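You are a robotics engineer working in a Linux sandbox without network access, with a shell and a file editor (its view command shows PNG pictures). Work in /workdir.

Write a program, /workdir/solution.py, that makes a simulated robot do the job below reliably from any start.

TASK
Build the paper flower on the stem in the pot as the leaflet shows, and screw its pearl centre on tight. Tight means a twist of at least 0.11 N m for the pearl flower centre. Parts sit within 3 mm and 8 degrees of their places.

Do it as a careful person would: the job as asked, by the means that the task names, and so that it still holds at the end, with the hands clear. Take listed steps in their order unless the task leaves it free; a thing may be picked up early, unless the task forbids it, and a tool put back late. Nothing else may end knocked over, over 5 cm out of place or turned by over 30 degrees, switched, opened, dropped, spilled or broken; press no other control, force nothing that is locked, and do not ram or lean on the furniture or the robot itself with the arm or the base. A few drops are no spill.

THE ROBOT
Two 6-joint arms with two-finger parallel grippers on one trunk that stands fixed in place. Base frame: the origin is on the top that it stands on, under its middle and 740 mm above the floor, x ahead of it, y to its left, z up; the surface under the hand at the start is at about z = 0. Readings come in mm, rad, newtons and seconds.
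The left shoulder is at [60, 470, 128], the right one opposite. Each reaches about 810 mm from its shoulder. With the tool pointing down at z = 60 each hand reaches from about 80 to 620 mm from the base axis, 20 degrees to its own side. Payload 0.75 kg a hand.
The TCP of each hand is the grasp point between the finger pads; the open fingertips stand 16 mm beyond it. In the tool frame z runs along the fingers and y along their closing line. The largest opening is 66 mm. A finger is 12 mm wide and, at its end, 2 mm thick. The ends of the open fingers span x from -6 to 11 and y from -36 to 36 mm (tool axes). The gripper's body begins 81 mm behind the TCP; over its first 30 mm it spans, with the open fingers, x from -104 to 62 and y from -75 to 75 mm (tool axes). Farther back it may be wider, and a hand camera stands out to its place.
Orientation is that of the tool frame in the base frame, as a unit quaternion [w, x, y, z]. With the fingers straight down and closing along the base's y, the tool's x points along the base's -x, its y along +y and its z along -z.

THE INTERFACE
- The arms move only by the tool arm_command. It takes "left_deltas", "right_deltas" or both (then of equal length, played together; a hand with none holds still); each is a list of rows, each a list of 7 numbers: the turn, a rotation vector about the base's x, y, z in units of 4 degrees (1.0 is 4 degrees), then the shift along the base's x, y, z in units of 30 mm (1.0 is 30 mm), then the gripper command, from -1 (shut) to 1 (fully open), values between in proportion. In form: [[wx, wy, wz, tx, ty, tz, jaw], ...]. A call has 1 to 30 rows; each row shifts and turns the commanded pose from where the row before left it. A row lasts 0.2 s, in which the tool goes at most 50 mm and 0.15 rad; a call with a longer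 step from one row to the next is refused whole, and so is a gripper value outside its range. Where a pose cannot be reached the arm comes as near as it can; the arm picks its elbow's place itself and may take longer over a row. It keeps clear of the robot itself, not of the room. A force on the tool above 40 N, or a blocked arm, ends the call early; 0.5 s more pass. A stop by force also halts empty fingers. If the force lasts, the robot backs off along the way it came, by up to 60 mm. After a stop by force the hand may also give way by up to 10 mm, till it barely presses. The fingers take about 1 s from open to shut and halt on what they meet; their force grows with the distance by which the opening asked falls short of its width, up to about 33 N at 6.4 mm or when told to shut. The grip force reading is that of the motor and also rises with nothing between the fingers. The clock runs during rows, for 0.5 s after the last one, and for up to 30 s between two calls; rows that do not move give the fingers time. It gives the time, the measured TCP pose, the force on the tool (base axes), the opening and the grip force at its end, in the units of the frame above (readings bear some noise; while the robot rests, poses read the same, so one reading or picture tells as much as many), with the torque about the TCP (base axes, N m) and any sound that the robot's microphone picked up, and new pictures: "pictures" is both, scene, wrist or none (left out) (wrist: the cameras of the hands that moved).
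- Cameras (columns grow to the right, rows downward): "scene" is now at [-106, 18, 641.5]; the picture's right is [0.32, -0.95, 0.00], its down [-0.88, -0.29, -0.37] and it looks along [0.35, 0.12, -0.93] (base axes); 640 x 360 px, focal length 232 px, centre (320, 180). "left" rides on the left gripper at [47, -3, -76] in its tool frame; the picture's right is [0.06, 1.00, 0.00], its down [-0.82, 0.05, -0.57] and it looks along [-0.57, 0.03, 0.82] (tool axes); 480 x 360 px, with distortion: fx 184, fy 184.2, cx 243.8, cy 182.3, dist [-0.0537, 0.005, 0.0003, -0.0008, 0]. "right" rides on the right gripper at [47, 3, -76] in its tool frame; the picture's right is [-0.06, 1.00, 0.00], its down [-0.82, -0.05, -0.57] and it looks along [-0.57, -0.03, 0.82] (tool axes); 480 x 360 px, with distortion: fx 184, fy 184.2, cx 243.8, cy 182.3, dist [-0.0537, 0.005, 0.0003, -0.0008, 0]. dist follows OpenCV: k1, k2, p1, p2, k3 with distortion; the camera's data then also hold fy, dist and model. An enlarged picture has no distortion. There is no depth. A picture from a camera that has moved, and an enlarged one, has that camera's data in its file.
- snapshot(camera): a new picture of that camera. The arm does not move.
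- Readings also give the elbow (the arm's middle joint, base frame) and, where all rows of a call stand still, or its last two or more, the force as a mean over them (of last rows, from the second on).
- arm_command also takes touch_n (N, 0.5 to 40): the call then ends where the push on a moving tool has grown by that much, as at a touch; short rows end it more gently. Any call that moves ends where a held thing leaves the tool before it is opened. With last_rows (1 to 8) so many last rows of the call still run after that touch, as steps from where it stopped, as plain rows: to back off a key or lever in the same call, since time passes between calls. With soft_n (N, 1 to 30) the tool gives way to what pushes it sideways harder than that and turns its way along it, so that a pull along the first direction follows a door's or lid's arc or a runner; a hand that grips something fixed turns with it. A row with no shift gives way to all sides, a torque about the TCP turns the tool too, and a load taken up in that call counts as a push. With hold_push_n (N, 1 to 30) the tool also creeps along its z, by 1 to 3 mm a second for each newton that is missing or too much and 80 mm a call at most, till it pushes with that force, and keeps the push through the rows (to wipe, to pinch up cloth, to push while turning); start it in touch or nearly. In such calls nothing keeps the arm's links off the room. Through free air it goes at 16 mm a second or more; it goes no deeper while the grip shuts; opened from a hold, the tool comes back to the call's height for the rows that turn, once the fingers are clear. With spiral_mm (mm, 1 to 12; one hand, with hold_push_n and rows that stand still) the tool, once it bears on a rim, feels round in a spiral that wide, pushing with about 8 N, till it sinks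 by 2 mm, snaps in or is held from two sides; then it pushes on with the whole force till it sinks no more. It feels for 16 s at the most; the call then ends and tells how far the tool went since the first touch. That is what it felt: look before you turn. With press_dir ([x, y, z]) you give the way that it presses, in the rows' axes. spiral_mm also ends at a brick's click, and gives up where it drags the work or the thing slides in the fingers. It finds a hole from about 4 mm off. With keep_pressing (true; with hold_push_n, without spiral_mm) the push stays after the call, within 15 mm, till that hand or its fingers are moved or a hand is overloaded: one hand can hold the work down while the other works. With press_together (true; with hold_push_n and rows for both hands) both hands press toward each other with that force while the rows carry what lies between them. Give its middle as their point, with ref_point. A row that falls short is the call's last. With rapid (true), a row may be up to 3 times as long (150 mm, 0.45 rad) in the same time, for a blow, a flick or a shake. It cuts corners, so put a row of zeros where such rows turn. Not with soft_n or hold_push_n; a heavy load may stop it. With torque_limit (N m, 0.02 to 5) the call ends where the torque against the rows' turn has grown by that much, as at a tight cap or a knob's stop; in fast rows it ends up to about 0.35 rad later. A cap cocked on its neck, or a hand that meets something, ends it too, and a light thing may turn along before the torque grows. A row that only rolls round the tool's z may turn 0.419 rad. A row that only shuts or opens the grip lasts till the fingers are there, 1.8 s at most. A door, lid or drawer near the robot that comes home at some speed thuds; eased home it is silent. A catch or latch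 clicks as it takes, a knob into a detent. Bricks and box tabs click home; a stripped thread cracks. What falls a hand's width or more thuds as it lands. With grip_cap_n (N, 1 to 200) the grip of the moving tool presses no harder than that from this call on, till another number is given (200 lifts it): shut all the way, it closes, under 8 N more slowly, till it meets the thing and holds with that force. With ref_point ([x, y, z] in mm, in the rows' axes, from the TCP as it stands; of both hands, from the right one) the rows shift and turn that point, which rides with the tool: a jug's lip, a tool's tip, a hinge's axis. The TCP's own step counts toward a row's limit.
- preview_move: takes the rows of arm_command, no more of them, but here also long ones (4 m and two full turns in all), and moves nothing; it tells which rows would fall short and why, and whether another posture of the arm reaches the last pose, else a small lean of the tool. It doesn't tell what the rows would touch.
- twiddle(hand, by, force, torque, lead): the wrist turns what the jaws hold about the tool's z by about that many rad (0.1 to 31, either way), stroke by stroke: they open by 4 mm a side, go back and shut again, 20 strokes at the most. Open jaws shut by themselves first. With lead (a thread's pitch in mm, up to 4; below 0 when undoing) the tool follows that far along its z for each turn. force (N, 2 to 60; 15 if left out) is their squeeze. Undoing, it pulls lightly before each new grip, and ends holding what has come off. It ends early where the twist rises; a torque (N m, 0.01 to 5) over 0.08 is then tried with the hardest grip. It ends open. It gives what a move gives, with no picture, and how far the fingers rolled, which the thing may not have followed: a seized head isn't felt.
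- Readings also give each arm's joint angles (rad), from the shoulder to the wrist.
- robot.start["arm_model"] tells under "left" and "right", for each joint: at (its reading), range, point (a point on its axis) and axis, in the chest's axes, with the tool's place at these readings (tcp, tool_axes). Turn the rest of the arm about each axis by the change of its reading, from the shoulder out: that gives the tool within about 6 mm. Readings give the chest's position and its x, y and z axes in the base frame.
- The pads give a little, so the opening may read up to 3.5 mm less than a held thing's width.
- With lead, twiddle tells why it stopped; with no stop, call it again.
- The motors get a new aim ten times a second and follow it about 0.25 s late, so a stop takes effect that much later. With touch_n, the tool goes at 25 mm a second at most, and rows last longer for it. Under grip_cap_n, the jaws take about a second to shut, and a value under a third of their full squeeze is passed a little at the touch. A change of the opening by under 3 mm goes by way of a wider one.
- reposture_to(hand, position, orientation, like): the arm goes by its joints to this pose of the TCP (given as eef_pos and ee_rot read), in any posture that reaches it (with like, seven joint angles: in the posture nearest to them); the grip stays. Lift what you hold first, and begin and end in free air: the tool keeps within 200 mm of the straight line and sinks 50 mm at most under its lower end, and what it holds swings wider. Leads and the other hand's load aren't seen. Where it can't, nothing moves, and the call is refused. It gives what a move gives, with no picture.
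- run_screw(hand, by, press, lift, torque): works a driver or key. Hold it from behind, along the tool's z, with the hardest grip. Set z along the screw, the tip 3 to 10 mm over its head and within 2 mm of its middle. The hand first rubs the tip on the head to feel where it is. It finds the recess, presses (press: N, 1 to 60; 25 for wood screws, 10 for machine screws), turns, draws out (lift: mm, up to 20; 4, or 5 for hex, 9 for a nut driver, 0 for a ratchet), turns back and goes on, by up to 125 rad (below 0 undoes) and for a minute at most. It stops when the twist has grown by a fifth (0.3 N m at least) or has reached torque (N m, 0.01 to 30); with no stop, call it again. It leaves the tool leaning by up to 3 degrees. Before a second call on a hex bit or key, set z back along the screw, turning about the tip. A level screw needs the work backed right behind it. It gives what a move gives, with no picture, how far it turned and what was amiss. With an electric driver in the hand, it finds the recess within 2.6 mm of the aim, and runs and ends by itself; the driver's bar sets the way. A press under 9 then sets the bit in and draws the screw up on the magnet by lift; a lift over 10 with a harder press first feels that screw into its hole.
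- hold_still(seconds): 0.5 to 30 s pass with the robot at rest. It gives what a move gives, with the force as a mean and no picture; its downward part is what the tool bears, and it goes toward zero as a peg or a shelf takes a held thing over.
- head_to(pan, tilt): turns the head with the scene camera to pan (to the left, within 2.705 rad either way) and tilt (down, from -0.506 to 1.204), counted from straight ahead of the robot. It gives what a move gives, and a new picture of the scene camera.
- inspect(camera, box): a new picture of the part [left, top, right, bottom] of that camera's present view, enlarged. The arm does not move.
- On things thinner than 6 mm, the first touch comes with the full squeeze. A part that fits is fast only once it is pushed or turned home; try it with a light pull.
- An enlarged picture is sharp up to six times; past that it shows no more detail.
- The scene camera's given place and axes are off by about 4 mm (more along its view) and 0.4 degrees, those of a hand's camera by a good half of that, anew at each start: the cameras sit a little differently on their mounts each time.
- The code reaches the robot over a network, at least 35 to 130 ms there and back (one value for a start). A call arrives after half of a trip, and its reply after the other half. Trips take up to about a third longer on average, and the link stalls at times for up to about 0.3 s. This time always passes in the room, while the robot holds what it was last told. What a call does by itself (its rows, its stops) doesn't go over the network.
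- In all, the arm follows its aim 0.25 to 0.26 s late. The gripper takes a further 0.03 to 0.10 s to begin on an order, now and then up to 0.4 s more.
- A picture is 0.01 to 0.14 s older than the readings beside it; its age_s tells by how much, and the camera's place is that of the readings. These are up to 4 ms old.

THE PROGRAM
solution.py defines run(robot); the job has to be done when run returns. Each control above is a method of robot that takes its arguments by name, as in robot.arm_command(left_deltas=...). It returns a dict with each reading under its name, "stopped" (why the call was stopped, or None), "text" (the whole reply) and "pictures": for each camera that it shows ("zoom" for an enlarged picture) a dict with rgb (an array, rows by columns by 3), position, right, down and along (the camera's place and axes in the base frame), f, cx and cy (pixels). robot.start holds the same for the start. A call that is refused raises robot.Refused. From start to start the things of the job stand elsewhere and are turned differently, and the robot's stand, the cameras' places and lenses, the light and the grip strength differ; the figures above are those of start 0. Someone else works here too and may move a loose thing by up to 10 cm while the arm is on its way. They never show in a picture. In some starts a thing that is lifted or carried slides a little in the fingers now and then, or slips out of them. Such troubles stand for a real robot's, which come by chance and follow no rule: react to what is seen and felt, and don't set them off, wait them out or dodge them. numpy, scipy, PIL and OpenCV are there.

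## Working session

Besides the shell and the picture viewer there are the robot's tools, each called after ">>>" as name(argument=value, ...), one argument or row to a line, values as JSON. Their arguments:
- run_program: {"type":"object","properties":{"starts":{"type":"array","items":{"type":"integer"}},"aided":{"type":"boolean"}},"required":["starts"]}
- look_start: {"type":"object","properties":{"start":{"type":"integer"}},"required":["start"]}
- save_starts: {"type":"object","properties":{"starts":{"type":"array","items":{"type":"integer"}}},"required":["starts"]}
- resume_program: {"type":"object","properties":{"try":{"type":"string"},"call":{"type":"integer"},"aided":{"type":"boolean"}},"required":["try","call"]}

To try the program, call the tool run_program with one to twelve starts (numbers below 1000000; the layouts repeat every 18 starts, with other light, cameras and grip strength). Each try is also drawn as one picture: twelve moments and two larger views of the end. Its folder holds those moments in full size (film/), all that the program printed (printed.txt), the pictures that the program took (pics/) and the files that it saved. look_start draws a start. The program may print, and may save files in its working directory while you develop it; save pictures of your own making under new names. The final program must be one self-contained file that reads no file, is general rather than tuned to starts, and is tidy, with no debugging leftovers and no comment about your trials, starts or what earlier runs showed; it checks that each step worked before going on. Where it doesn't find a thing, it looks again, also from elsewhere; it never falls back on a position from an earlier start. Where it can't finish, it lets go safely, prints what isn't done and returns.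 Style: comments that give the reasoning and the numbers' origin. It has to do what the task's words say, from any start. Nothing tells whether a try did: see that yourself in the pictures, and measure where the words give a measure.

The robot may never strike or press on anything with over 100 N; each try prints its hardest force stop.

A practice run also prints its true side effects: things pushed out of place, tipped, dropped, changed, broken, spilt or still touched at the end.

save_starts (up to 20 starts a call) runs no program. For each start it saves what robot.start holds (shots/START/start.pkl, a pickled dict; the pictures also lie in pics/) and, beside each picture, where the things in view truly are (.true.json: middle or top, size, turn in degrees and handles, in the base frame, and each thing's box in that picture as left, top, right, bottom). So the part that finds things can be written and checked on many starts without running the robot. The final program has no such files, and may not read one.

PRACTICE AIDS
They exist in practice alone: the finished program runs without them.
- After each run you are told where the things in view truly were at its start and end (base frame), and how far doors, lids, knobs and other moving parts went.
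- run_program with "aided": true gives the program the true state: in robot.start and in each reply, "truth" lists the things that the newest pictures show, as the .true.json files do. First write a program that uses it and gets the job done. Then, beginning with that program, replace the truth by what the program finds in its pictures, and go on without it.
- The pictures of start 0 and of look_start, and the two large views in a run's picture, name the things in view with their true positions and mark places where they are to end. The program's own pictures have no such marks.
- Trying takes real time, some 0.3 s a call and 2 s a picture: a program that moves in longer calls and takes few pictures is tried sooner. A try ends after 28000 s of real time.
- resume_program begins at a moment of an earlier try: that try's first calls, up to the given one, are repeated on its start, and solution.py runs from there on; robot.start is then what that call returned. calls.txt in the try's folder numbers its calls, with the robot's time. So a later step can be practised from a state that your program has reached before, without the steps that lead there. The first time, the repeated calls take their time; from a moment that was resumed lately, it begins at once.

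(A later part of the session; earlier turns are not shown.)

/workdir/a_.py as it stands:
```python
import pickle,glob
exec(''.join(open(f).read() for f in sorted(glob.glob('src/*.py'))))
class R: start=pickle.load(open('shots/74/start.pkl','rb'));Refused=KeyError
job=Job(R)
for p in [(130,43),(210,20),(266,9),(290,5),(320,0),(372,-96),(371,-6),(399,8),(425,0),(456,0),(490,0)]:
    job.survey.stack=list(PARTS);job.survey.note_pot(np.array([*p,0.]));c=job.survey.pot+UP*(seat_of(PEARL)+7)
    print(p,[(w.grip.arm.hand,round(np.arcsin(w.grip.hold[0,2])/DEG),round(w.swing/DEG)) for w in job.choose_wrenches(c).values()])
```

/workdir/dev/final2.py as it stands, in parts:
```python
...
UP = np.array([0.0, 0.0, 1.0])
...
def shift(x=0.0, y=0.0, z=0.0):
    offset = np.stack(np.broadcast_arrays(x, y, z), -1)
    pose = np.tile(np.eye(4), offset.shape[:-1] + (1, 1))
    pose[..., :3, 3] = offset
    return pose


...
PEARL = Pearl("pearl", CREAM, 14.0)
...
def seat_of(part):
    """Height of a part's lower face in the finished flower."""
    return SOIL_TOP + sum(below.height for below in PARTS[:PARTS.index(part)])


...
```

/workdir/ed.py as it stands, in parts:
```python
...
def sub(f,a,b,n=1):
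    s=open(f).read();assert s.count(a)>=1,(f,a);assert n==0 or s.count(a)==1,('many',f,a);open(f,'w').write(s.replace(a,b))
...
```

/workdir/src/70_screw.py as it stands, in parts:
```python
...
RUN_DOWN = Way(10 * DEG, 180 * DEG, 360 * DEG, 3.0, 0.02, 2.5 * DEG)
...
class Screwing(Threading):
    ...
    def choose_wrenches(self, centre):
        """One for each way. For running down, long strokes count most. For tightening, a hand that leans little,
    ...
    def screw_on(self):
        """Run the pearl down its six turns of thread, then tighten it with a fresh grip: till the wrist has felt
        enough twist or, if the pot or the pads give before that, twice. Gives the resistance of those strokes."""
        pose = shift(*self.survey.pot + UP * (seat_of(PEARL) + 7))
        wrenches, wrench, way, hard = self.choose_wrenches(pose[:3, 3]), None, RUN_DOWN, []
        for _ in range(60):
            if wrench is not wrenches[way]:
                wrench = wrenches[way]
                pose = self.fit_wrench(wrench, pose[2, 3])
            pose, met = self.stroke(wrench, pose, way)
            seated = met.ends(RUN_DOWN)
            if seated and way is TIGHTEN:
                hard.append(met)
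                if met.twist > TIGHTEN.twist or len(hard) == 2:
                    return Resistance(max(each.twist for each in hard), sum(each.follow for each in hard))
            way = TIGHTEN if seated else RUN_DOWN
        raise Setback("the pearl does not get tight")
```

```bash
cd /workdir && cat > e_.py <<'EOF'
from ed import *
f='src/70_screw.py'
sub(f,'''        pose = shift(*self.survey.pot + UP * (seat_of(PEARL) + 7))
        wrenches, wrench, way, hard = self.choose_wrenches(pose[:3, 3]), None, RUN_DOWN, []
''','''        wrenches = self.choose_wrenches(self.survey.pot + UP * seat_of(PEARL))
        pose, wrench, way, hard = shift(z=seat_of(PEARL) + 7), None, RUN_DOWN, []
''')
EOF
./py e_.py; sed -i 's/(seat_of(PEARL)+7)/seat_of(PEARL)/' a_.py; ./py a_.py; ./b.sh full
```

```text
(130, 43) [('left', 0, 168), ('left', 0, 168)]
(210, 20) [('left', 0, 168), ('left', 0, 168)]
(266, 9) [('left', 0, 168), ('left', 0, 168)]
(290, 5) [('left', -10, 78), ('left', -10, 78)]
(320, 0) [('left', -26, 75), ('left', -10, 45)]
(372, -96) [('right', 0, 168), ('right', 0, 168)]
(371, -6) [('right', -34, 69), ('right', -18, 45)]
(399, 8) [('left', -34, 60), ('left', -18, 27)]
(425, 0) [('left', -34, 51), ('left', -26, 33)]
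(456, 0) [('left', -42, 51), ('left', -34, 39)]
(490, 0) [('left', -42, 39), ('left', -42, 39)]
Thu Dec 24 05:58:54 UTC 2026
```

>>> run_program(
  starts=[63,70,72,74,78,80],
  aided=true,
)

```text
start 63: the program ran to its end; ended at 1061 s after 817 calls; force stops 0; side effects: none; picture: runs/067_start63/film.png
truly, at the start (base frame, mm): weighted flower pot middle [390.0, 7.0, 99.0], turned -117.0 degrees; green paper leaf pair middle [428.0, -235.0, 18.0], turned 98.0 degrees; green stem sleeve middle [129.0, 203.0, 23.0], turned -1.0 degrees; teal paper calyx middle [303.0, -372.0, 11.0], turned 129.0 degrees; large purple petal ring middle [403.0, 330.0, 21.0], turned 90.0 degrees; pink petal ring middle [154.0, 18.0, 12.0], turned 121.0 degrees; small white petal ring middle [108.0, -168.0, 7.0], turned 76.0 degrees; yellow stamen ring middle [477.0, 186.0, 12.0], turned -156.0 degrees; pearl flower centre middle [189.0, -294.0, 16.0], turned -165.0 degrees; petal board middle [343.0, 265.0, 3.0], turned -90.0 degrees; leaf board middle [343.0, -235.0, 3.0], turned -90.0 degrees; flower leaflet middle [624.0, 0.0, 133.0], turned -89.0 degrees; orange t-shirt middle [297.0, 537.0, 40.0], its own corners (two of the hem, then the upper outer ends) [[378.0, 557.0, 11.0], [298.0, 570.0, 6.0], [224.0, 604.0, 6.0], [329.0, 459.0, 11.0]], the middle of its top edge [217.0, 499.0, 16.0], 19% lying open; t-shirt tray middle [383.0, 543.0, 23.0], turned -90.0 degrees
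truly, at the end (base frame, mm): weighted flower pot middle [321.0, -5.0, 99.0], turned -123.0 degrees; green paper leaf pair middle [321.0, -6.0, 82.0], turned -126.0 degrees; green stem sleeve middle [321.0, -6.0, 104.0], turned 148.0 degrees; teal paper calyx middle [325.0, -8.0, 133.0], turned -31.0 degrees; large purple petal ring middle [321.0, -5.0, 154.0], turned -97.0 degrees; pink petal ring middle [321.0, -5.0, 162.0], turned 176.0 degrees; small white petal ring middle [318.0, -6.0, 170.0], turned -163.0 degrees; yellow stamen ring middle [321.0, -5.0, 181.0], turned 84.0 degrees; pearl flower centre middle [321.0, -5.0, 199.0], turned 62.0 degrees; orange t-shirt middle [297.0, 537.0, 40.0], its own corners (two of the hem, then the upper outer ends) [[378.0, 557.0, 11.0], [298.0, 570.0, 6.0], [224.0, 604.0, 6.0], [329.0, 459.0, 11.0]], the middle of its top edge [217.0, 499.0, 16.0], 19% lying open; t-shirt tray middle [383.0, 543.0, 23.0], turned -90.0 degrees; blue t-shirt middle [467.0, 549.0, 34.0], its own corners (two of the hem, then the upper outer ends) [[514.0, 572.0, 6.0], [501.0, 512.0, 5.0], [479.0, 470.0, 5.0], [436.0, 579.0, 5.0]], the middle of its top edge [480.0, 493.0, 33.0], 19% lying open; petal board middle [343.0, 265.0, 3.0], turned -90.0 degrees; leaf board middle [343.0, -235.0, 3.0], turned -90.0 degrees
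Setback: the pearl is not where it was.
The wrist felt a twist of at least 0.16 N m on the pearl, and the pot turned along by 0 degrees.
Done: all eight parts are on the stem, and the pearl is tight.

start 70: the program ran to its end; ended at 987 s after 809 calls; force stops 0; side effects: none; picture: runs/067_start70/film.png
truly, at the start (base frame, mm): weighted flower pot middle [288.0, 5.0, 99.0], turned -90.0 degrees; green paper leaf pair middle [430.0, -79.0, 12.0], turned -127.0 degrees; green stem sleeve middle [265.0, 102.0, 23.0], turned -156.0 degrees; teal paper calyx middle [324.0, -263.0, 12.0], turned 86.0 degrees; large purple petal ring middle [410.0, 345.0, 21.0], turned 90.0 degrees; pink petal ring middle [126.0, 166.0, 12.0], turned 6.0 degrees; small white petal ring middle [135.0, 8.0, 7.0], turned -55.0 degrees; yellow stamen ring middle [406.0, 58.0, 6.0], turned -132.0 degrees; pearl flower centre middle [247.0, -193.0, 18.0], turned 114.0 degrees; petal board middle [350.0, 280.0, 3.0], turned -90.0 degrees; leaf board middle [341.0, -243.0, 3.0], turned -100.0 degrees; flower leaflet middle [633.0, -32.0, 133.0], turned -89.0 degrees; orange t-shirt middle [297.0, 537.0, 40.0], its own corners (two of the hem, then the upper outer ends) [[378.0, 556.0, 11.0], [298.0, 570.0, 6.0], [224.0, 604.0, 6.0], [329.0, 459.0, 11.0]], the middle of its top edge [217.0, 499.0, 16.0], 19% lying open; t-shirt tray middle [383.0, 543.0, 23.0], turned -90.0 degrees; blue t-shirt middle [467.0, 549.0, 34.0], its own corners (two of the hem, then the upper outer ends) [[514.0, 572.0, 6.0], [501.0, 512.0, 5.0], [480.0, 470.0, 5.0], [436.0, 579.0, 5.0]], the middle of its top edge [480.0, 493.0, 33.0], 19% lying open
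truly, at the end (base frame, mm): weighted flower pot middle [289.0, 3.0, 99.0], turned -93.0 degrees; green paper leaf pair middle [289.0, 3.0, 82.0], turned 106.0 degrees; green stem sleeve middle [289.0, 4.0, 104.0], turned -87.0 degrees; teal paper calyx middle [292.0, 2.0, 133.0], turned -14.0 degrees; large purple petal ring middle [289.0, 3.0, 154.0], turned 138.0 degrees; pink petal ring middle [289.0, 3.0, 162.0], turned -136.0 degrees; small white petal ring middle [286.0, 2.0, 170.0], turned -148.0 degrees; yellow stamen ring middle [288.0, 3.0, 181.0], turned -18.0 degrees; pearl flower centre middle [289.0, 3.0, 199.0], turned 6.0 degrees; orange t-shirt middle [297.0, 537.0, 40.0], its own corners (two of the hem, then the upper outer ends) [[378.0, 556.0, 11.0], [298.0, 570.0, 6.0], [224.0, 604.0, 6.0], [329.0, 459.0, 11.0]], the middle of its top edge [217.0, 499.0, 16.0], 19% lying open; t-shirt tray middle [383.0, 543.0, 23.0], turned -90.0 degrees; blue t-shirt middle [467.0, 549.0, 34.0], its own corners (two of the hem, then the upper outer ends) [[514.0, 572.0, 6.0], [501.0, 512.0, 5.0], [480.0, 470.0, 5.0], [436.0, 579.0, 5.0]], the middle of its top edge [480.0, 493.0, 33.0], 19% lying open; petal board middle [350.0, 280.0, 3.0], turned -90.0 degrees; leaf board middle [340.0, -243.0, 3.0], turned -100.0 degrees
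The wrist felt a twist of at least 0.18 N m on the pearl, and the pot turned along by 0 degrees.
Done: all eight parts are on the stem, and the pearl is tight.

start 72: the program ran to its end; ended at 952 s after 734 calls; force stops 0; side effects: none; picture: runs/067_start72/film.png
truly, at the start (base frame, mm): weighted flower pot middle [301.0, 4.0, 99.0], turned -91.0 degrees; green paper leaf pair middle [423.0, -37.0, 12.0], turned -96.0 degrees; green stem sleeve middle [347.0, -91.0, 23.0], turned -67.0 degrees; teal paper calyx middle [107.0, -113.0, 6.0], turned -108.0 degrees; large purple petal ring middle [385.0, 300.0, 21.0], turned 179.0 degrees; pink petal ring middle [196.0, 159.0, 16.0], turned 52.0 degrees; small white petal ring middle [336.0, -306.0, 13.0], turned 100.0 degrees; yellow stamen ring middle [210.0, 320.0, 12.0], turned 143.0 degrees; pearl flower centre middle [116.0, -244.0, 12.0], turned 176.0 degrees; leaf board middle [352.0, -262.0, 3.0], turned -89.0 degrees; petal board middle [346.0, 263.0, 3.0], turned -88.0 degrees; flower leaflet middle [617.0, -6.0, 133.0], turned -91.0 degrees
truly, at the end (base frame, mm): weighted flower pot middle [299.0, 4.0, 99.0], turned -95.0 degrees; green paper leaf pair middle [300.0, 5.0, 82.0], turned -94.0 degrees; green stem sleeve middle [300.0, 5.0, 104.0], turned -120.0 degrees; teal paper calyx middle [304.0, 4.0, 133.0], turned 0.0 degrees; large purple petal ring middle [299.0, 5.0, 154.0], turned -4.0 degrees; pink petal ring middle [300.0, 4.0, 162.0], turned -154.0 degrees; small white petal ring middle [302.0, 4.0, 170.0], turned 13.0 degrees; yellow stamen ring middle [299.0, 4.0, 181.0], turned 59.0 degrees; pearl flower centre middle [299.0, 4.0, 199.0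], turned 87.0 degrees; orange t-shirt middle [297.0, 537.0, 40.0], its own corners (two of the hem, then the upper outer ends) [[378.0, 557.0, 11.0], [298.0, 570.0, 6.0], [224.0, 604.0, 6.0], [329.0, 459.0, 11.0]], the middle of its top edge [217.0, 499.0, 16.0], 19% lying open; t-shirt tray middle [383.0, 543.0, 23.0], turned -90.0 degrees; blue t-shirt middle [467.0, 549.0, 34.0], its own corners (two of the hem, then the upper outer ends) [[514.0, 572.0, 6.0], [501.0, 512.0, 5.0], [479.0, 470.0, 5.0], [436.0, 579.0, 5.0]], the middle of its top edge [480.0, 493.0, 33.0], 19% lying open; leaf board middle [352.0, -262.0, 3.0], turned -89.0 degrees; petal board middle [347.0, 263.0, 3.0], turned -88.0 degrees
The wrist felt a twist of at least 0.13 N m on the pearl, and the pot turned along by 2 degrees.
Done: all eight parts are on the stem, and the pearl is tight.

start 74: the program ran to its end; ended at 1131 s after 893 calls; force stops 0; side effects: none; picture: runs/067_start74/film.png
truly, at the start (base frame, mm): weighted flower pot middle [399.0, 8.0, 99.0], turned 118.0 degrees; green paper leaf pair middle [454.0, -236.0, 18.0], turned 77.0 degrees; green stem sleeve middle [227.0, 21.0, 23.0], turned -33.0 degrees; teal paper calyx middle [105.0, -141.0, 6.0], turned 180.0 degrees; large purple petal ring middle [471.0, 305.0, 21.0], turned -97.0 degrees; pink petal ring middle [271.0, 341.0, 18.0], turned -93.0 degrees; small white petal ring middle [280.0, -340.0, 13.0], turned -137.0 degrees; yellow stamen ring middle [347.0, 208.0, 12.0], turned -1.0 degrees; pearl flower centre middle [169.0, 5.0, 12.0], turned -75.0 degrees; leaf board middle [343.0, -235.0, 3.0], turned -90.0 degrees; petal board middle [348.0, 264.0, 3.0], turned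 -89.0 degrees; flower leaflet middle [623.0, -73.0, 133.0], turned -92.0 degrees
truly, at the end (base frame, mm): weighted flower pot middle [395.0, 9.0, 99.0], turned 113.0 degrees; green paper leaf pair middle [395.0, 8.0, 82.0], turned -98.0 degrees; green stem sleeve middle [395.0, 9.0, 104.0], turned -76.0 degrees; teal paper calyx middle [400.0, 8.0, 133.0], turned -3.0 degrees; large purple petal ring middle [395.0, 8.0, 154.0], turned 172.0 degrees; pink petal ring middle [395.0, 10.0, 162.0], turned 82.0 degrees; small white petal ring middle [395.0, 11.0, 170.0], turned 82.0 degrees; yellow stamen ring middle [395.0, 9.0, 181.0], turned -42.0 degrees; pearl flower centre middle [395.0, 9.0, 199.0], turned 26.0 degrees; orange t-shirt middle [297.0, 537.0, 40.0], its own corners (two of the hem, then the upper outer ends) [[378.0, 557.0, 11.0], [298.0, 570.0, 6.0], [224.0, 604.0, 6.0], [329.0, 459.0, 11.0]], the middle of its top edge [217.0, 499.0, 16.0], 19% lying open; t-shirt tray middle [383.0, 543.0, 23.0], turned -90.0 degrees; blue t-shirt middle [467.0, 549.0, 34.0], its own corners (two of the hem, then the upper outer ends) [[514.0, 572.0, 6.0], [501.0, 512.0, 5.0], [479.0, 470.0, 5.0], [436.0, 579.0, 5.0]], the middle of its top edge [480.0, 493.0, 33.0], 19% lying open; petal board middle [348.0, 263.0, 3.0], turned -89.0 degrees; leaf board middle [343.0, -235.0, 3.0], turned -90.0 degrees
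The wrist felt a twist of at least 0.15 N m on the pearl, and the pot turned along by 0 degrees.
Done: all eight parts are on the stem, and the pearl is tight.

start 78: the program ran to its end; ended at 1146 s after 846 calls; force stops 0; side effects: none; picture: runs/067_start78/film.png
truly, at the start (base frame, mm): weighted flower pot middle [384.0, 8.0, 99.0], turned -170.0 degrees; green paper leaf pair middle [399.0, -147.0, 18.0], turned 154.0 degrees; green stem sleeve middle [347.0, 133.0, 29.0], turned -174.0 degrees; teal paper calyx middle [353.0, -292.0, 12.0], turned 148.0 degrees; large purple petal ring middle [482.0, 340.0, 21.0], turned -70.0 degrees; pink petal ring middle [187.0, 279.0, 16.0], turned 59.0 degrees; small white petal ring middle [213.0, -89.0, 10.0], turned 14.0 degrees; yellow stamen ring middle [157.0, 33.0, 6.0], turned 54.0 degrees; pearl flower centre middle [448.0, -281.0, 18.0], turned -73.0 degrees; petal board middle [341.0, 267.0, 3.0], turned -88.0 degrees; leaf board middle [325.0, -229.0, 3.0], turned -87.0 degrees; flower leaflet middle [630.0, 12.0, 133.0], turned -91.0 degrees; orange t-shirt middle [297.0, 537.0, 40.0], its own corners (two of the hem, then the upper outer ends) [[378.0, 557.0, 11.0], [298.0, 570.0, 6.0], [224.0, 604.0, 6.0], [329.0, 459.0, 11.0]], the middle of its top edge [217.0, 499.0, 16.0], 19% lying open
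truly, at the end (base frame, mm): weighted flower pot middle [385.0, 9.0, 99.0], turned -174.0 degrees; green paper leaf pair middle [385.0, 9.0, 82.0], turned 97.0 degrees; green stem sleeve middle [385.0, 10.0, 104.0], turned -109.0 degrees; teal paper calyx middle [388.0, 7.0, 133.0], turned -23.0 degrees; large purple petal ring middle [384.0, 10.0, 154.0], turned 6.0 degrees; pink petal ring middle [385.0, 10.0, 162.0], turned -144.0 degrees; small white petal ring middle [387.0, 8.0, 170.0], turned -12.0 degrees; yellow stamen ring middle [385.0, 9.0, 181.0], turned -45.0 degrees; pearl flower centre middle [385.0, 9.0, 199.0], turned 161.0 degrees; orange t-shirt middle [297.0, 537.0, 40.0], its own corners (two of the hem, then the upper outer ends) [[378.0, 557.0, 11.0], [298.0, 570.0, 6.0], [224.0, 604.0, 6.0], [329.0, 459.0, 11.0]], the middle of its top edge [217.0, 499.0, 16.0], 19% lying open; t-shirt tray middle [383.0, 543.0, 23.0], turned -90.0 degrees; blue t-shirt middle [467.0, 549.0, 34.0], its own corners (two of the hem, then the upper outer ends) [[514.0, 572.0, 6.0], [501.0, 512.0, 5.0], [479.0, 470.0, 5.0], [436.0, 579.0, 5.0]], the middle of its top edge [480.0, 493.0, 33.0], 19% lying open; petal board middle [341.0, 267.0, 3.0], turned -88.0 degrees; leaf board middle [325.0, -229.0, 3.0], turned -87.0 degrees
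Setback: the purple ring has shifted in the fingers.
The wrist felt a twist of at least 0.15 N m on the pearl, and the pot turned along by 0 degrees.
Done: all eight parts are on the stem, and the pearl is tight.

start 80: the program ran to its end; ended at 1073 s after 828 calls; force stops 0; side effects: none; picture: runs/067_start80/film.png
truly, at the start (base frame, mm): weighted flower pot middle [371.0, -6.0, 99.0], turned 41.0 degrees; green paper leaf pair middle [447.0, -328.0, 18.0], turned -156.0 degrees; green stem sleeve middle [148.0, 44.0, 23.0], turned 166.0 degrees; teal paper calyx middle [290.0, -414.0, 9.0], turned -13.0 degrees; large purple petal ring middle [380.0, 274.0, 21.0], turned 14.0 degrees; pink petal ring middle [52.0, 125.0, 12.0], turned -89.0 degrees; small white petal ring middle [194.0, -51.0, 7.0], turned -87.0 degrees; yellow stamen ring middle [250.0, 316.0, 12.0], turned -147.0 degrees; pearl flower centre middle [63.0, -244.0, 12.0], turned -178.0 degrees; leaf board middle [318.0, -266.0, 3.0], turned -88.0 degrees; petal board middle [350.0, 253.0, 3.0], turned -89.0 degrees; flower leaflet middle [627.0, -6.0, 133.0], turned -88.0 degrees
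truly, at the end (base frame, mm): weighted flower pot middle [372.0, -8.0, 99.0], turned 38.0 degrees; green paper leaf pair middle [372.0, -8.0, 82.0], turned 92.0 degrees; green stem sleeve middle [373.0, -9.0, 104.0], turned 14.0 degrees; teal paper calyx middle [371.0, -5.0, 133.0], turned 115.0 degrees; large purple petal ring middle [373.0, -8.0, 154.0], turned -117.0 degrees; pink petal ring middle [372.0, -9.0, 162.0], turned -89.0 degrees; small white petal ring middle [372.0, -11.0, 170.0], turned -90.0 degrees; yellow stamen ring middle [372.0, -8.0, 181.0], turned 109.0 degrees; pearl flower centre middle [372.0, -8.0, 199.0], turned 75.0 degrees; orange t-shirt middle [297.0, 537.0, 40.0], its own corners (two of the hem, then the upper outer ends) [[378.0, 557.0, 11.0], [298.0, 570.0, 6.0], [224.0, 604.0, 6.0], [329.0, 459.0, 11.0]], the middle of its top edge [217.0, 499.0, 16.0], 19% lying open; t-shirt tray middle [383.0, 543.0, 23.0], turned -90.0 degrees; blue t-shirt middle [467.0, 549.0, 34.0], its own corners (two of the hem, then the upper outer ends) [[514.0, 572.0, 6.0], [501.0, 512.0, 5.0], [479.0, 470.0, 5.0], [436.0, 579.0, 5.0]], the middle of its top edge [480.0, 493.0, 33.0], 19% lying open; leaf board middle [318.0, -266.0, 3.0], turned -88.0 degrees; petal board middle [350.0, 253.0, 3.0], turned -89.0 degrees
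Setback: the purple ring is not where it was.
The wrist felt a twist of at least 0.17 N m on the pearl, and the pot turned along by 0 degrees.
Done: all eight parts are on the stem, and the pearl is tight.
```

```bash
cd /workdir && cp dev/final2.py solution.py; n=$(ls runs | tail -1 | cut -c1-3); for d in runs/${n}_*; do echo == $d; grep -h "fit_wrench\|drive_to_stop.*p7\|drive_to_stop.*p3.0 0.\(0[2-9]\|[1-9]\)\|drive_to_stop.*p3.0 0.../[3-9]\|SETBACK" $d/trace.txt | sed 's/lo\[.*\] fr/fr/; s/  */ /g' | cut -c1-200; done
```

```text
== runs/067_start63
[400 0s] SETBACK the pearl is not where it was
[469 649s] fit_wrench right [ 3.9 0. 20.2] lean -18.0 side 0.0 spin 0.0 swing 72
[781 0s] drive_to_stop right p3.0 0.05/1 tot 2267 fr 0.019/0.042 w26.2 3 8<1>r196 20<1>r188
[791 1039s] fit_wrench right [ 3.2 0. 19.7] lean -10.0 side 0.0 spin 0.0 swing 57
[805 0s] drive_to_stop right p7.0 0.16/0 tot 2295 fr 0.040/0.049 w26.2 34r187 27r185
== runs/067_start70
[469 628s] fit_wrench right [ 3.2 0. 19.7] lean -10.0 side 0.0 spin 0.0 swing 75
[784 0s] drive_to_stop right p3.0 0.08/0 tot 2241 fr 0.033/0.029 w26.2 5 -0 10 8 20r108
[797 0s] drive_to_stop right p7.0 0.18/0 tot 2269 fr 0.033/0.029 w26.2 17r106 26r102 28r99
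== runs/067_start72
[452 592s] fit_wrench left [ 3.9 0. 20.2] lean -18.0 side 0.0 spin 0.0 swing 78
[692 0s] drive_to_stop left p3.0 0.09/0 tot 2183 fr 0.003/0.042 w26.2 5 0 -6 -2 4 1 -1 3 -3 8 8 22r188
[702 926s] fit_wrench left [ 3.2 0. 19.7] lean -10.0 side 0.0 spin 0.0 swing 66
[722 0s] drive_to_stop left p7.0 0.13/2 tot 2211 fr 0.040/0.049 w26.2 22<2>r188 26<2>r184 30<2>r182
== runs/067_start74
[451 629s] fit_wrench left [ 5.6 0. 20.6] lean -34.0 side 0.0 spin 0.0 swing 60
[856 0s] drive_to_stop left p3.0 0.02/2 tot 2215 fr -0.035/0.061 w26.1 0 -4 -6 0 -1 -3 10<2>r289 13<2>r280
[866 1109s] fit_wrench left [ 4.7 0. 20.5] lean -26.0 side 0.0 spin 0.0 swing 51
[881 0s] drive_to_stop left p7.0 0.15/0 tot 2243 fr 0.040/0.049 w26.5 20r278 26r276 28r273 26r273
== runs/067_start78
[236 360s] SETBACK the purple ring has shifted in the fingers
[501 696s] fit_wrench left [ 5.6 0. 20.6] lean -34.0 side 0.0 spin 0.0 swing 66
[789 0s] drive_to_stop left p3.0 0.07/3 tot 2212 fr -0.018/0.063 w26.4 -3 -0 3 -7 -0 -6 2 9 16r339 21<3>r336
[799 1106s] fit_wrench left [ 3.9 0. 20.2] lean -18.0 side 0.0 spin 0.0 swing 39
[821 0s] drive_to_stop left p7.0 0.12/0 tot 2240 fr 0.040/0.049 w26.4 29r336 23r336 21r336 16r335 10r335 6 7
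[834 0s] drive_to_stop left p7.0 0.15/0 tot 2268 fr 0.040/0.049 w26.4 25r335 34r335
== runs/067_start80
[204 0s] SETBACK the purple ring is not where it was
[502 666s] fit_wrench right [ 4.7 0. 20.5] lean -26.0 side 0.0 spin 0.0 swing 58
[796 0s] drive_to_stop right p3.0 0.14/2 tot 2247 fr -0.002/0.042 w26.2 3<1>r57 14<2>r48 26<2>r39
[806 1055s] fit_wrench right [ 3.9 0. 20.2] lean -18.0 side 0.0 spin 0.0 swing 42
[816 0s] drive_to_stop right p7.0 0.17/0 tot 2275 fr 0.040/0.049 w26.4 29r39 35r37
```

```bash
cd /workdir && grep "Thread q" runs/067_start63/trace.txt | cut -c1-70 | head -3; cat > a_.py <<'EOF'
import glob,re
for d in sorted(glob.glob('runs/049*')+glob.glob('runs/057*')+glob.glob('runs/059*')+glob.glob('runs/067*')):
    t=open(d+'/trace.txt').read();t=t[t.index('STATE 5'):]
    print(d[5:],' '.join(re.findall(r'rec scene purple ring q0(\.\d+)',t)),'| pink',*re.findall(r'rec scene pink ring q0(\.\d+)',t)[-1:],'white',*re.findall(r'rec scene white ring q0(\.\d+)',t)[-1:])
EOF
./py a_.py; sed -n '/^class Covered/,/^class Fingers/p;/^def blobs/,$p;/^def recognise/,/^def blobs/p' src/40_shapes.py | uniq
```

```text
[52 0s]   rec scene Thread q0.92 [314.6  -1.5  -0. ] ax[-0. -0.] tilt 
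[103 0s]   rec scene Thread q0.92 [314.6  -1.6  -0. ] ax[-0. -0.] tilt
[146 0s]   rec scene Thread q0.90 [314.6  -1.5  -0. ] ax[-0. -0.] tilt
049_start51  | pink .91 white .85
049_start52  | pink white .87
049_start53  | pink white .91
049_start54  | pink white .88
049_start55  | pink white .90
049_start56  | pink white .86
049_start57  | pink white .90
049_start58  | pink white .86
049_start59  | pink white .86
049_start60  | pink white .88
057_start51  | pink white .86
057_start52  | pink white .89
059_start61  | pink white .89
059_start69  | pink white .86
067_start63  | pink white .86
067_start70  | pink white .88
067_start72  | pink white .90
067_start74  | pink white .87
067_start78  | pink white .88
067_start80  | pink white .91
class Covered:
    """A ring whose hub is hidden by what sits on it."""

    def __init__(self, ring):
        self.ring, self.middle, self.cell = ring, ring.middle, ring.cell

    def lines(self, eye):
        return self.ring.lines(eye)[-1:]

class Fingers:
def recognise(view, shape, poses, reach, spread):
    """The best fit near any of these poses. A fallen thing is the less likely reading of a picture."""
    fits = [fit_outline([view], shape, guess.pose, spread) for guess in coarse_search(view, shape, poses, reach)[:4]]
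    return max(fits, key=lambda fit: fit.quality - 0.04 * (tilt_of(fit.pose) > FALLEN))

def blobs(views, shape, grid, allowed, count):
    """Points of a level grid round which the views show a patch of the shape's colour and size."""
    width = 0.65 * shape.span / norm(grid[1, 0] - grid[0, 0])
    plan = np.zeros(grid.shape[:2], np.float32)
    for view in views:
        pixels = view.project(grid)
        shown = view.inside(pixels, 1) & (sample(cv2.dilate(view.black, disc(1)), pixels) == 0)
        values = np.where(shown, sample(view.layer(shape.colour), pixels), 99)
        ground = cv2.morphologyEx(values, cv2.MORPH_OPEN, disc(2 * width))
        plan = np.maximum(plan, np.clip(values - ground, 0, 1) * shown * allowed)
    response = blur(plan, width) - blur(plan, 2 * width)
    for _ in range(count):
        _, height, _, (j, i) = cv2.minMaxLoc(response)
        if height > 0.04:
            yield grid[i, j]
        response[norm(grid - grid[i, j], axis=-1) < 1.2 * shape.span + 10] = 0
```

```bash
cd /workdir && awk 'length>120' src/*.py | head; wc -l src/*.py; cat src/*.py > solution.py && ./py -m py_compile solution.py; md5sum solution.py; cp solution.py dev/final3.py; rm -rf dev/src_final3; cp -r src dev/src_final3; ls runs | tail -5
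```

```text
    15 src/00_head.py
   151 src/10_geom.py
   317 src/20_calib.py
   403 src/30_motion.py
   335 src/40_shapes.py
    98 src/45_held.py
   291 src/50_survey.py
   367 src/60_job.py
   159 src/70_screw.py
   120 src/80_job.py
  2256 total
465ffe7fcfe2ae4f19cc9609eea68415  solution.py
067_start70
067_start72
067_start74
067_start78
067_start80
```

```bash
cd /workdir && cat src/70_screw.py
```

```text
# ------------------------------------------------------------------------------------------------
# Screwing the pearl on
# ------------------------------------------------------------------------------------------------

# Once the pearl is seated, the twist grows by 0.011 N m a degree. The torque of the last joint tells when it is past
# TIGHT, unless something gives first. The pot turns along from 0.14 N m on or, pressed down with 7 N, from 0.25.
# The pads ride over the pearl's corners from 0.2 to 0.3 N m on, as the grip is weak or strong.
TIGHT = 0.11
PITCH = 1.25  # the thread is M8

# A way to turn: the step between two checks; how far before the middle of the hand's range a stroke may begin, and
# how long it may be; the press (N); and the twist (N m) and the turn of the pot at either of which it ends.
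# In the middle of the range, shoulder and elbow stand still, so their friction does not spoil the press.
Way = namedtuple("Way", "step back longest press twist follow")
RUN_DOWN = Way(10 * DEG, 180 * DEG, 360 * DEG, 3.0, 0.02, 2.5 * DEG)
TIGHTEN = Way(4 * DEG, 20 * DEG, 28 * DEG, 7.0, TIGHT + 0.02, 3.5 * DEG)

# A hand on the pearl. Its strokes run from yaw + swing to yaw - swing.
# frictions: the torques (N m) of its last joint while the pearl ran free.
Wrench = namedtuple("Wrench", "grip yaw swing frictions")
USUAL_FRICTIONS = [-0.02, 0.04, 0.1] * 2  # to begin with: the joint's own 0.04 N m, with a wide scatter


class Resistance(namedtuple("Resistance", "twist follow", defaults=(0.0, 0.0))):
    """What a stroke has met: the least that the twist can have been, and how far the pot turned along."""

    def ends(self, way):
        return self.twist > way.twist or self.follow > way.follow


def least_twist(torques, frictions):
    """The mean of these torques of the last joint beyond its friction, less three standard errors.
    No single reading counts for more than 0.3 N m."""
    return np.minimum(torques - np.median(frictions), 0.3).mean() - 3 * np.std(frictions) / np.sqrt(len(torques))


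def arc(arm, tool, centre, angles):
    """Postures in which the tool is turned clockwise by these angles about the plumb line through centre."""
    return arm.joints_for(shift(*centre) @ turn(2, -angles) @ shift(*-centre) @ tool)


def room_to_turn(arm, tool, centre, sense=1, bend=0.3):
    """How far the tool can be so turned, with the elbow bent by that much at least."""
    angles = np.arange(120) * 3 * DEG
    q = arc(arm, tool, centre, sense * angles)
    free = ((arm.clearance(q, 2 * (PEARL.radius + EASE), NO_LOAD, (*FLOWER, *HANDS)) > 10)
            & (arm.reserve(q) > 0.04) & (q[:, 2] - arm.chain.crank > bend))
    free[1:] &= abs(np.diff(q, axis=0)).max(1) < 1
    return angles[max(free.argmin() - 1, 0)]


class Screwing(Threading):
    """One hand turns the pearl by its flats, like a wrench, and presses the pot down as it does so."""

    def choose_wrenches(self, centre):
        """One for each way. For running down, long strokes count most. For tightening, a hand that leans little,
        since its last joint feels the twist best. A nearly straight elbow steers badly."""
        choices = []
        for arm, lean in itertools.product(self.arms, PEARL_LEANS):
            hold, (x, y, _) = hold_of(PEARL, lean, 0), centre - arm.chain.shoulder
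            tool = shift(*centre) @ turn(2, np.arctan2(y, x)) @ inverse(hold)
            back, ahead = (room_to_turn(arm, tool, centre, sense, 0.55) for sense in (-1, 1))
            if back + ahead > 50 * DEG:  # that leaves a stroke of 15 degrees, however the flats stand
                merit = min(merits(arm, shift(z=32) @ tool, PEARL, FLOWER), 0) - abs(lean)
                yaw, swing = np.arctan2(y, x) + (back - ahead) / 2, (back + ahead) / 2
                choices.append((merit, Wrench(Grip(arm, hold), yaw, swing, list(USUAL_FRICTIONS))))
        return {way: best_of([(merit + worth * wrench.swing, wrench) for merit, wrench in choices],
                             "no hand can turn the pearl")[0] for way, worth in ((RUN_DOWN, 1), (TIGHTEN, 0.05))}

    def fit_wrench(self, wrench, height):
        """Bring the open hand down round the pearl, whose lower face is at about that height. Gives its pose."""
        self.withdraw()
        guess = shift(*self.stem_for(wrench.grip.arm)[:2], height) @ turn(2, wrench.yaw)
        return upright(PEARL, self.reach(PEARL, guess, wrench.grip))

    def turn_back(self, wrench, pose, way):
        """Swing the open hand back round the pearl, by a whole number of its twelve flats. Gives the pearl's pose."""
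        (arm, hold), centre = wrench.grip, pose[:3, 3]
        angle = (min(wrench.swing, way.back) - wrap(yaw_of(pose) - wrench.yaw)) // (30 * DEG) * 30 * DEG
        pose = pose @ turn(2, angle)
        arm.free_move(arc(arm, pose @ inverse(hold), centre, np.linspace(angle, 0, int(abs(angle) / 0.12) + 3)[1:]))
        arm.rest()
        sighting = sight_pearl(self.eyes.zoom_on(arm.hand, centre + UP * 12, 24), pose, 9)
        if sighting.quality < SURE:
            raise Setback("the pearl is not where it was")
        pose[:3, 3] = upright(PEARL, sighting.pose)[:3, 3]
        self.survey.note_pot(pose[:3, 3] - self.offsets[arm.hand])
        return pose

    def stroke_path(self, arm, angle, way):
        """Waypoints, two to a step, that bear down on the held pearl and turn it clockwise by that angle."""
        point, tool = arm.hold[:3, 3], arm.tool
        angles = np.linspace(0, angle, 2 * int(angle / way.step + 0.9) + 1)
        if norm(point[:2]) < 2 and tilt_of(tool) > 176 * DEG:  # the last joint alone does it
            path = arm.q + np.outer(angles, np.eye(6)[5]) * arm.chain.sense
        else:
            path = arc(arm, tool, apply(tool, point), angles)
        return path - np.array([arm.rates(point, q)[:, 2] for q in path]) * way.press / STIFFNESS

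    @staticmethod
    def drive(arm, path):
        if arm.follow(path):
            raise Setback("the hand was stopped while it turned the pearl")
        arm.check_grip()

    def drive_to_stop(self, wrench, path, way):
        """Go step by step, feeling the twist and watching the pot, till the resistance ends this way. Gives it."""
        arm, met = wrench.grip.arm, Resistance()
        self.drive(arm, path[:1])
        gravel, pot_turns, torques = self.survey.sight_gravel(), [0.0], []
        for step in path[1:].reshape(-1, 2, 6):
            self.drive(arm, step)
            torques.append(arm.roll_torque)
            pot_turns.append(self.survey.pot_turn(gravel, pot_turns[-1]))
            counts = range(1 if way is RUN_DOWN else 2, min(len(torques), 5) + 1)
            met = Resistance(max([met.twist] + [least_twist(torques[-count:], wrench.frictions) for count in counts]),
                             max(met.follow, pot_turns[-1] - min(pot_turns[-5:])))
            if met.ends(way):
                return met
        if way is RUN_DOWN:
            wrench.frictions.extend(torques)
        return met

    def stroke(self, wrench, pose, way):
        """Swing back, grip the pearl, turn it and let go. Gives its new pose and the resistance that was met."""
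        arm, pose, met = wrench.grip.arm, self.turn_back(wrench, pose, way), Resistance()
        self.grasp(PEARL, pose, wrench.grip)
        angle = min(wrench.swing + wrap(yaw_of(pose) - wrench.yaw), way.longest)
        path = self.stroke_path(arm, angle, way)
        gap = pose[2, 3] - self.stem_for(arm)[2] - seat_of(PEARL)
        if way is RUN_DOWN and gap - PITCH * angle / (2 * np.pi) > 1.5:  # the camera errs by a millimetre at most
            self.drive(arm, path)
        else:
            met = self.drive_to_stop(wrench, path, way)
        pose = pose @ turn(2, yaw_of(arm.tool @ arm.hold) - yaw_of(pose))
        if way is TIGHTEN:
            arm.rest()  # or the open fingers would sink onto the stamens
        arm.release()
        return pose, met

    def screw_on(self):
        """Run the pearl down its six turns of thread, then tighten it with a fresh grip: till the wrist has felt
        enough twist or, if the pot or the pads give before that, twice. Gives the resistance of those strokes."""
        wrenches = self.choose_wrenches(self.survey.pot + UP * seat_of(PEARL))
        pose, wrench, way, hard = shift(z=seat_of(PEARL) + 7), None, RUN_DOWN, []
        for _ in range(60):
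            if wrench is not wrenches[way]:
                wrench = wrenches[way]
                pose = self.fit_wrench(wrench, pose[2, 3])
            pose, met = self.stroke(wrench, pose, way)
            seated = met.ends(RUN_DOWN)
            if seated and way is TIGHTEN:
                hard.append(met)
                if met.twist > TIGHTEN.twist or len(hard) == 2:
                    return Resistance(max(each.twist for each in hard), sum(each.follow for each in hard))
            way = TIGHTEN if seated else RUN_DOWN
        raise Setback("the pearl does not get tight")
```

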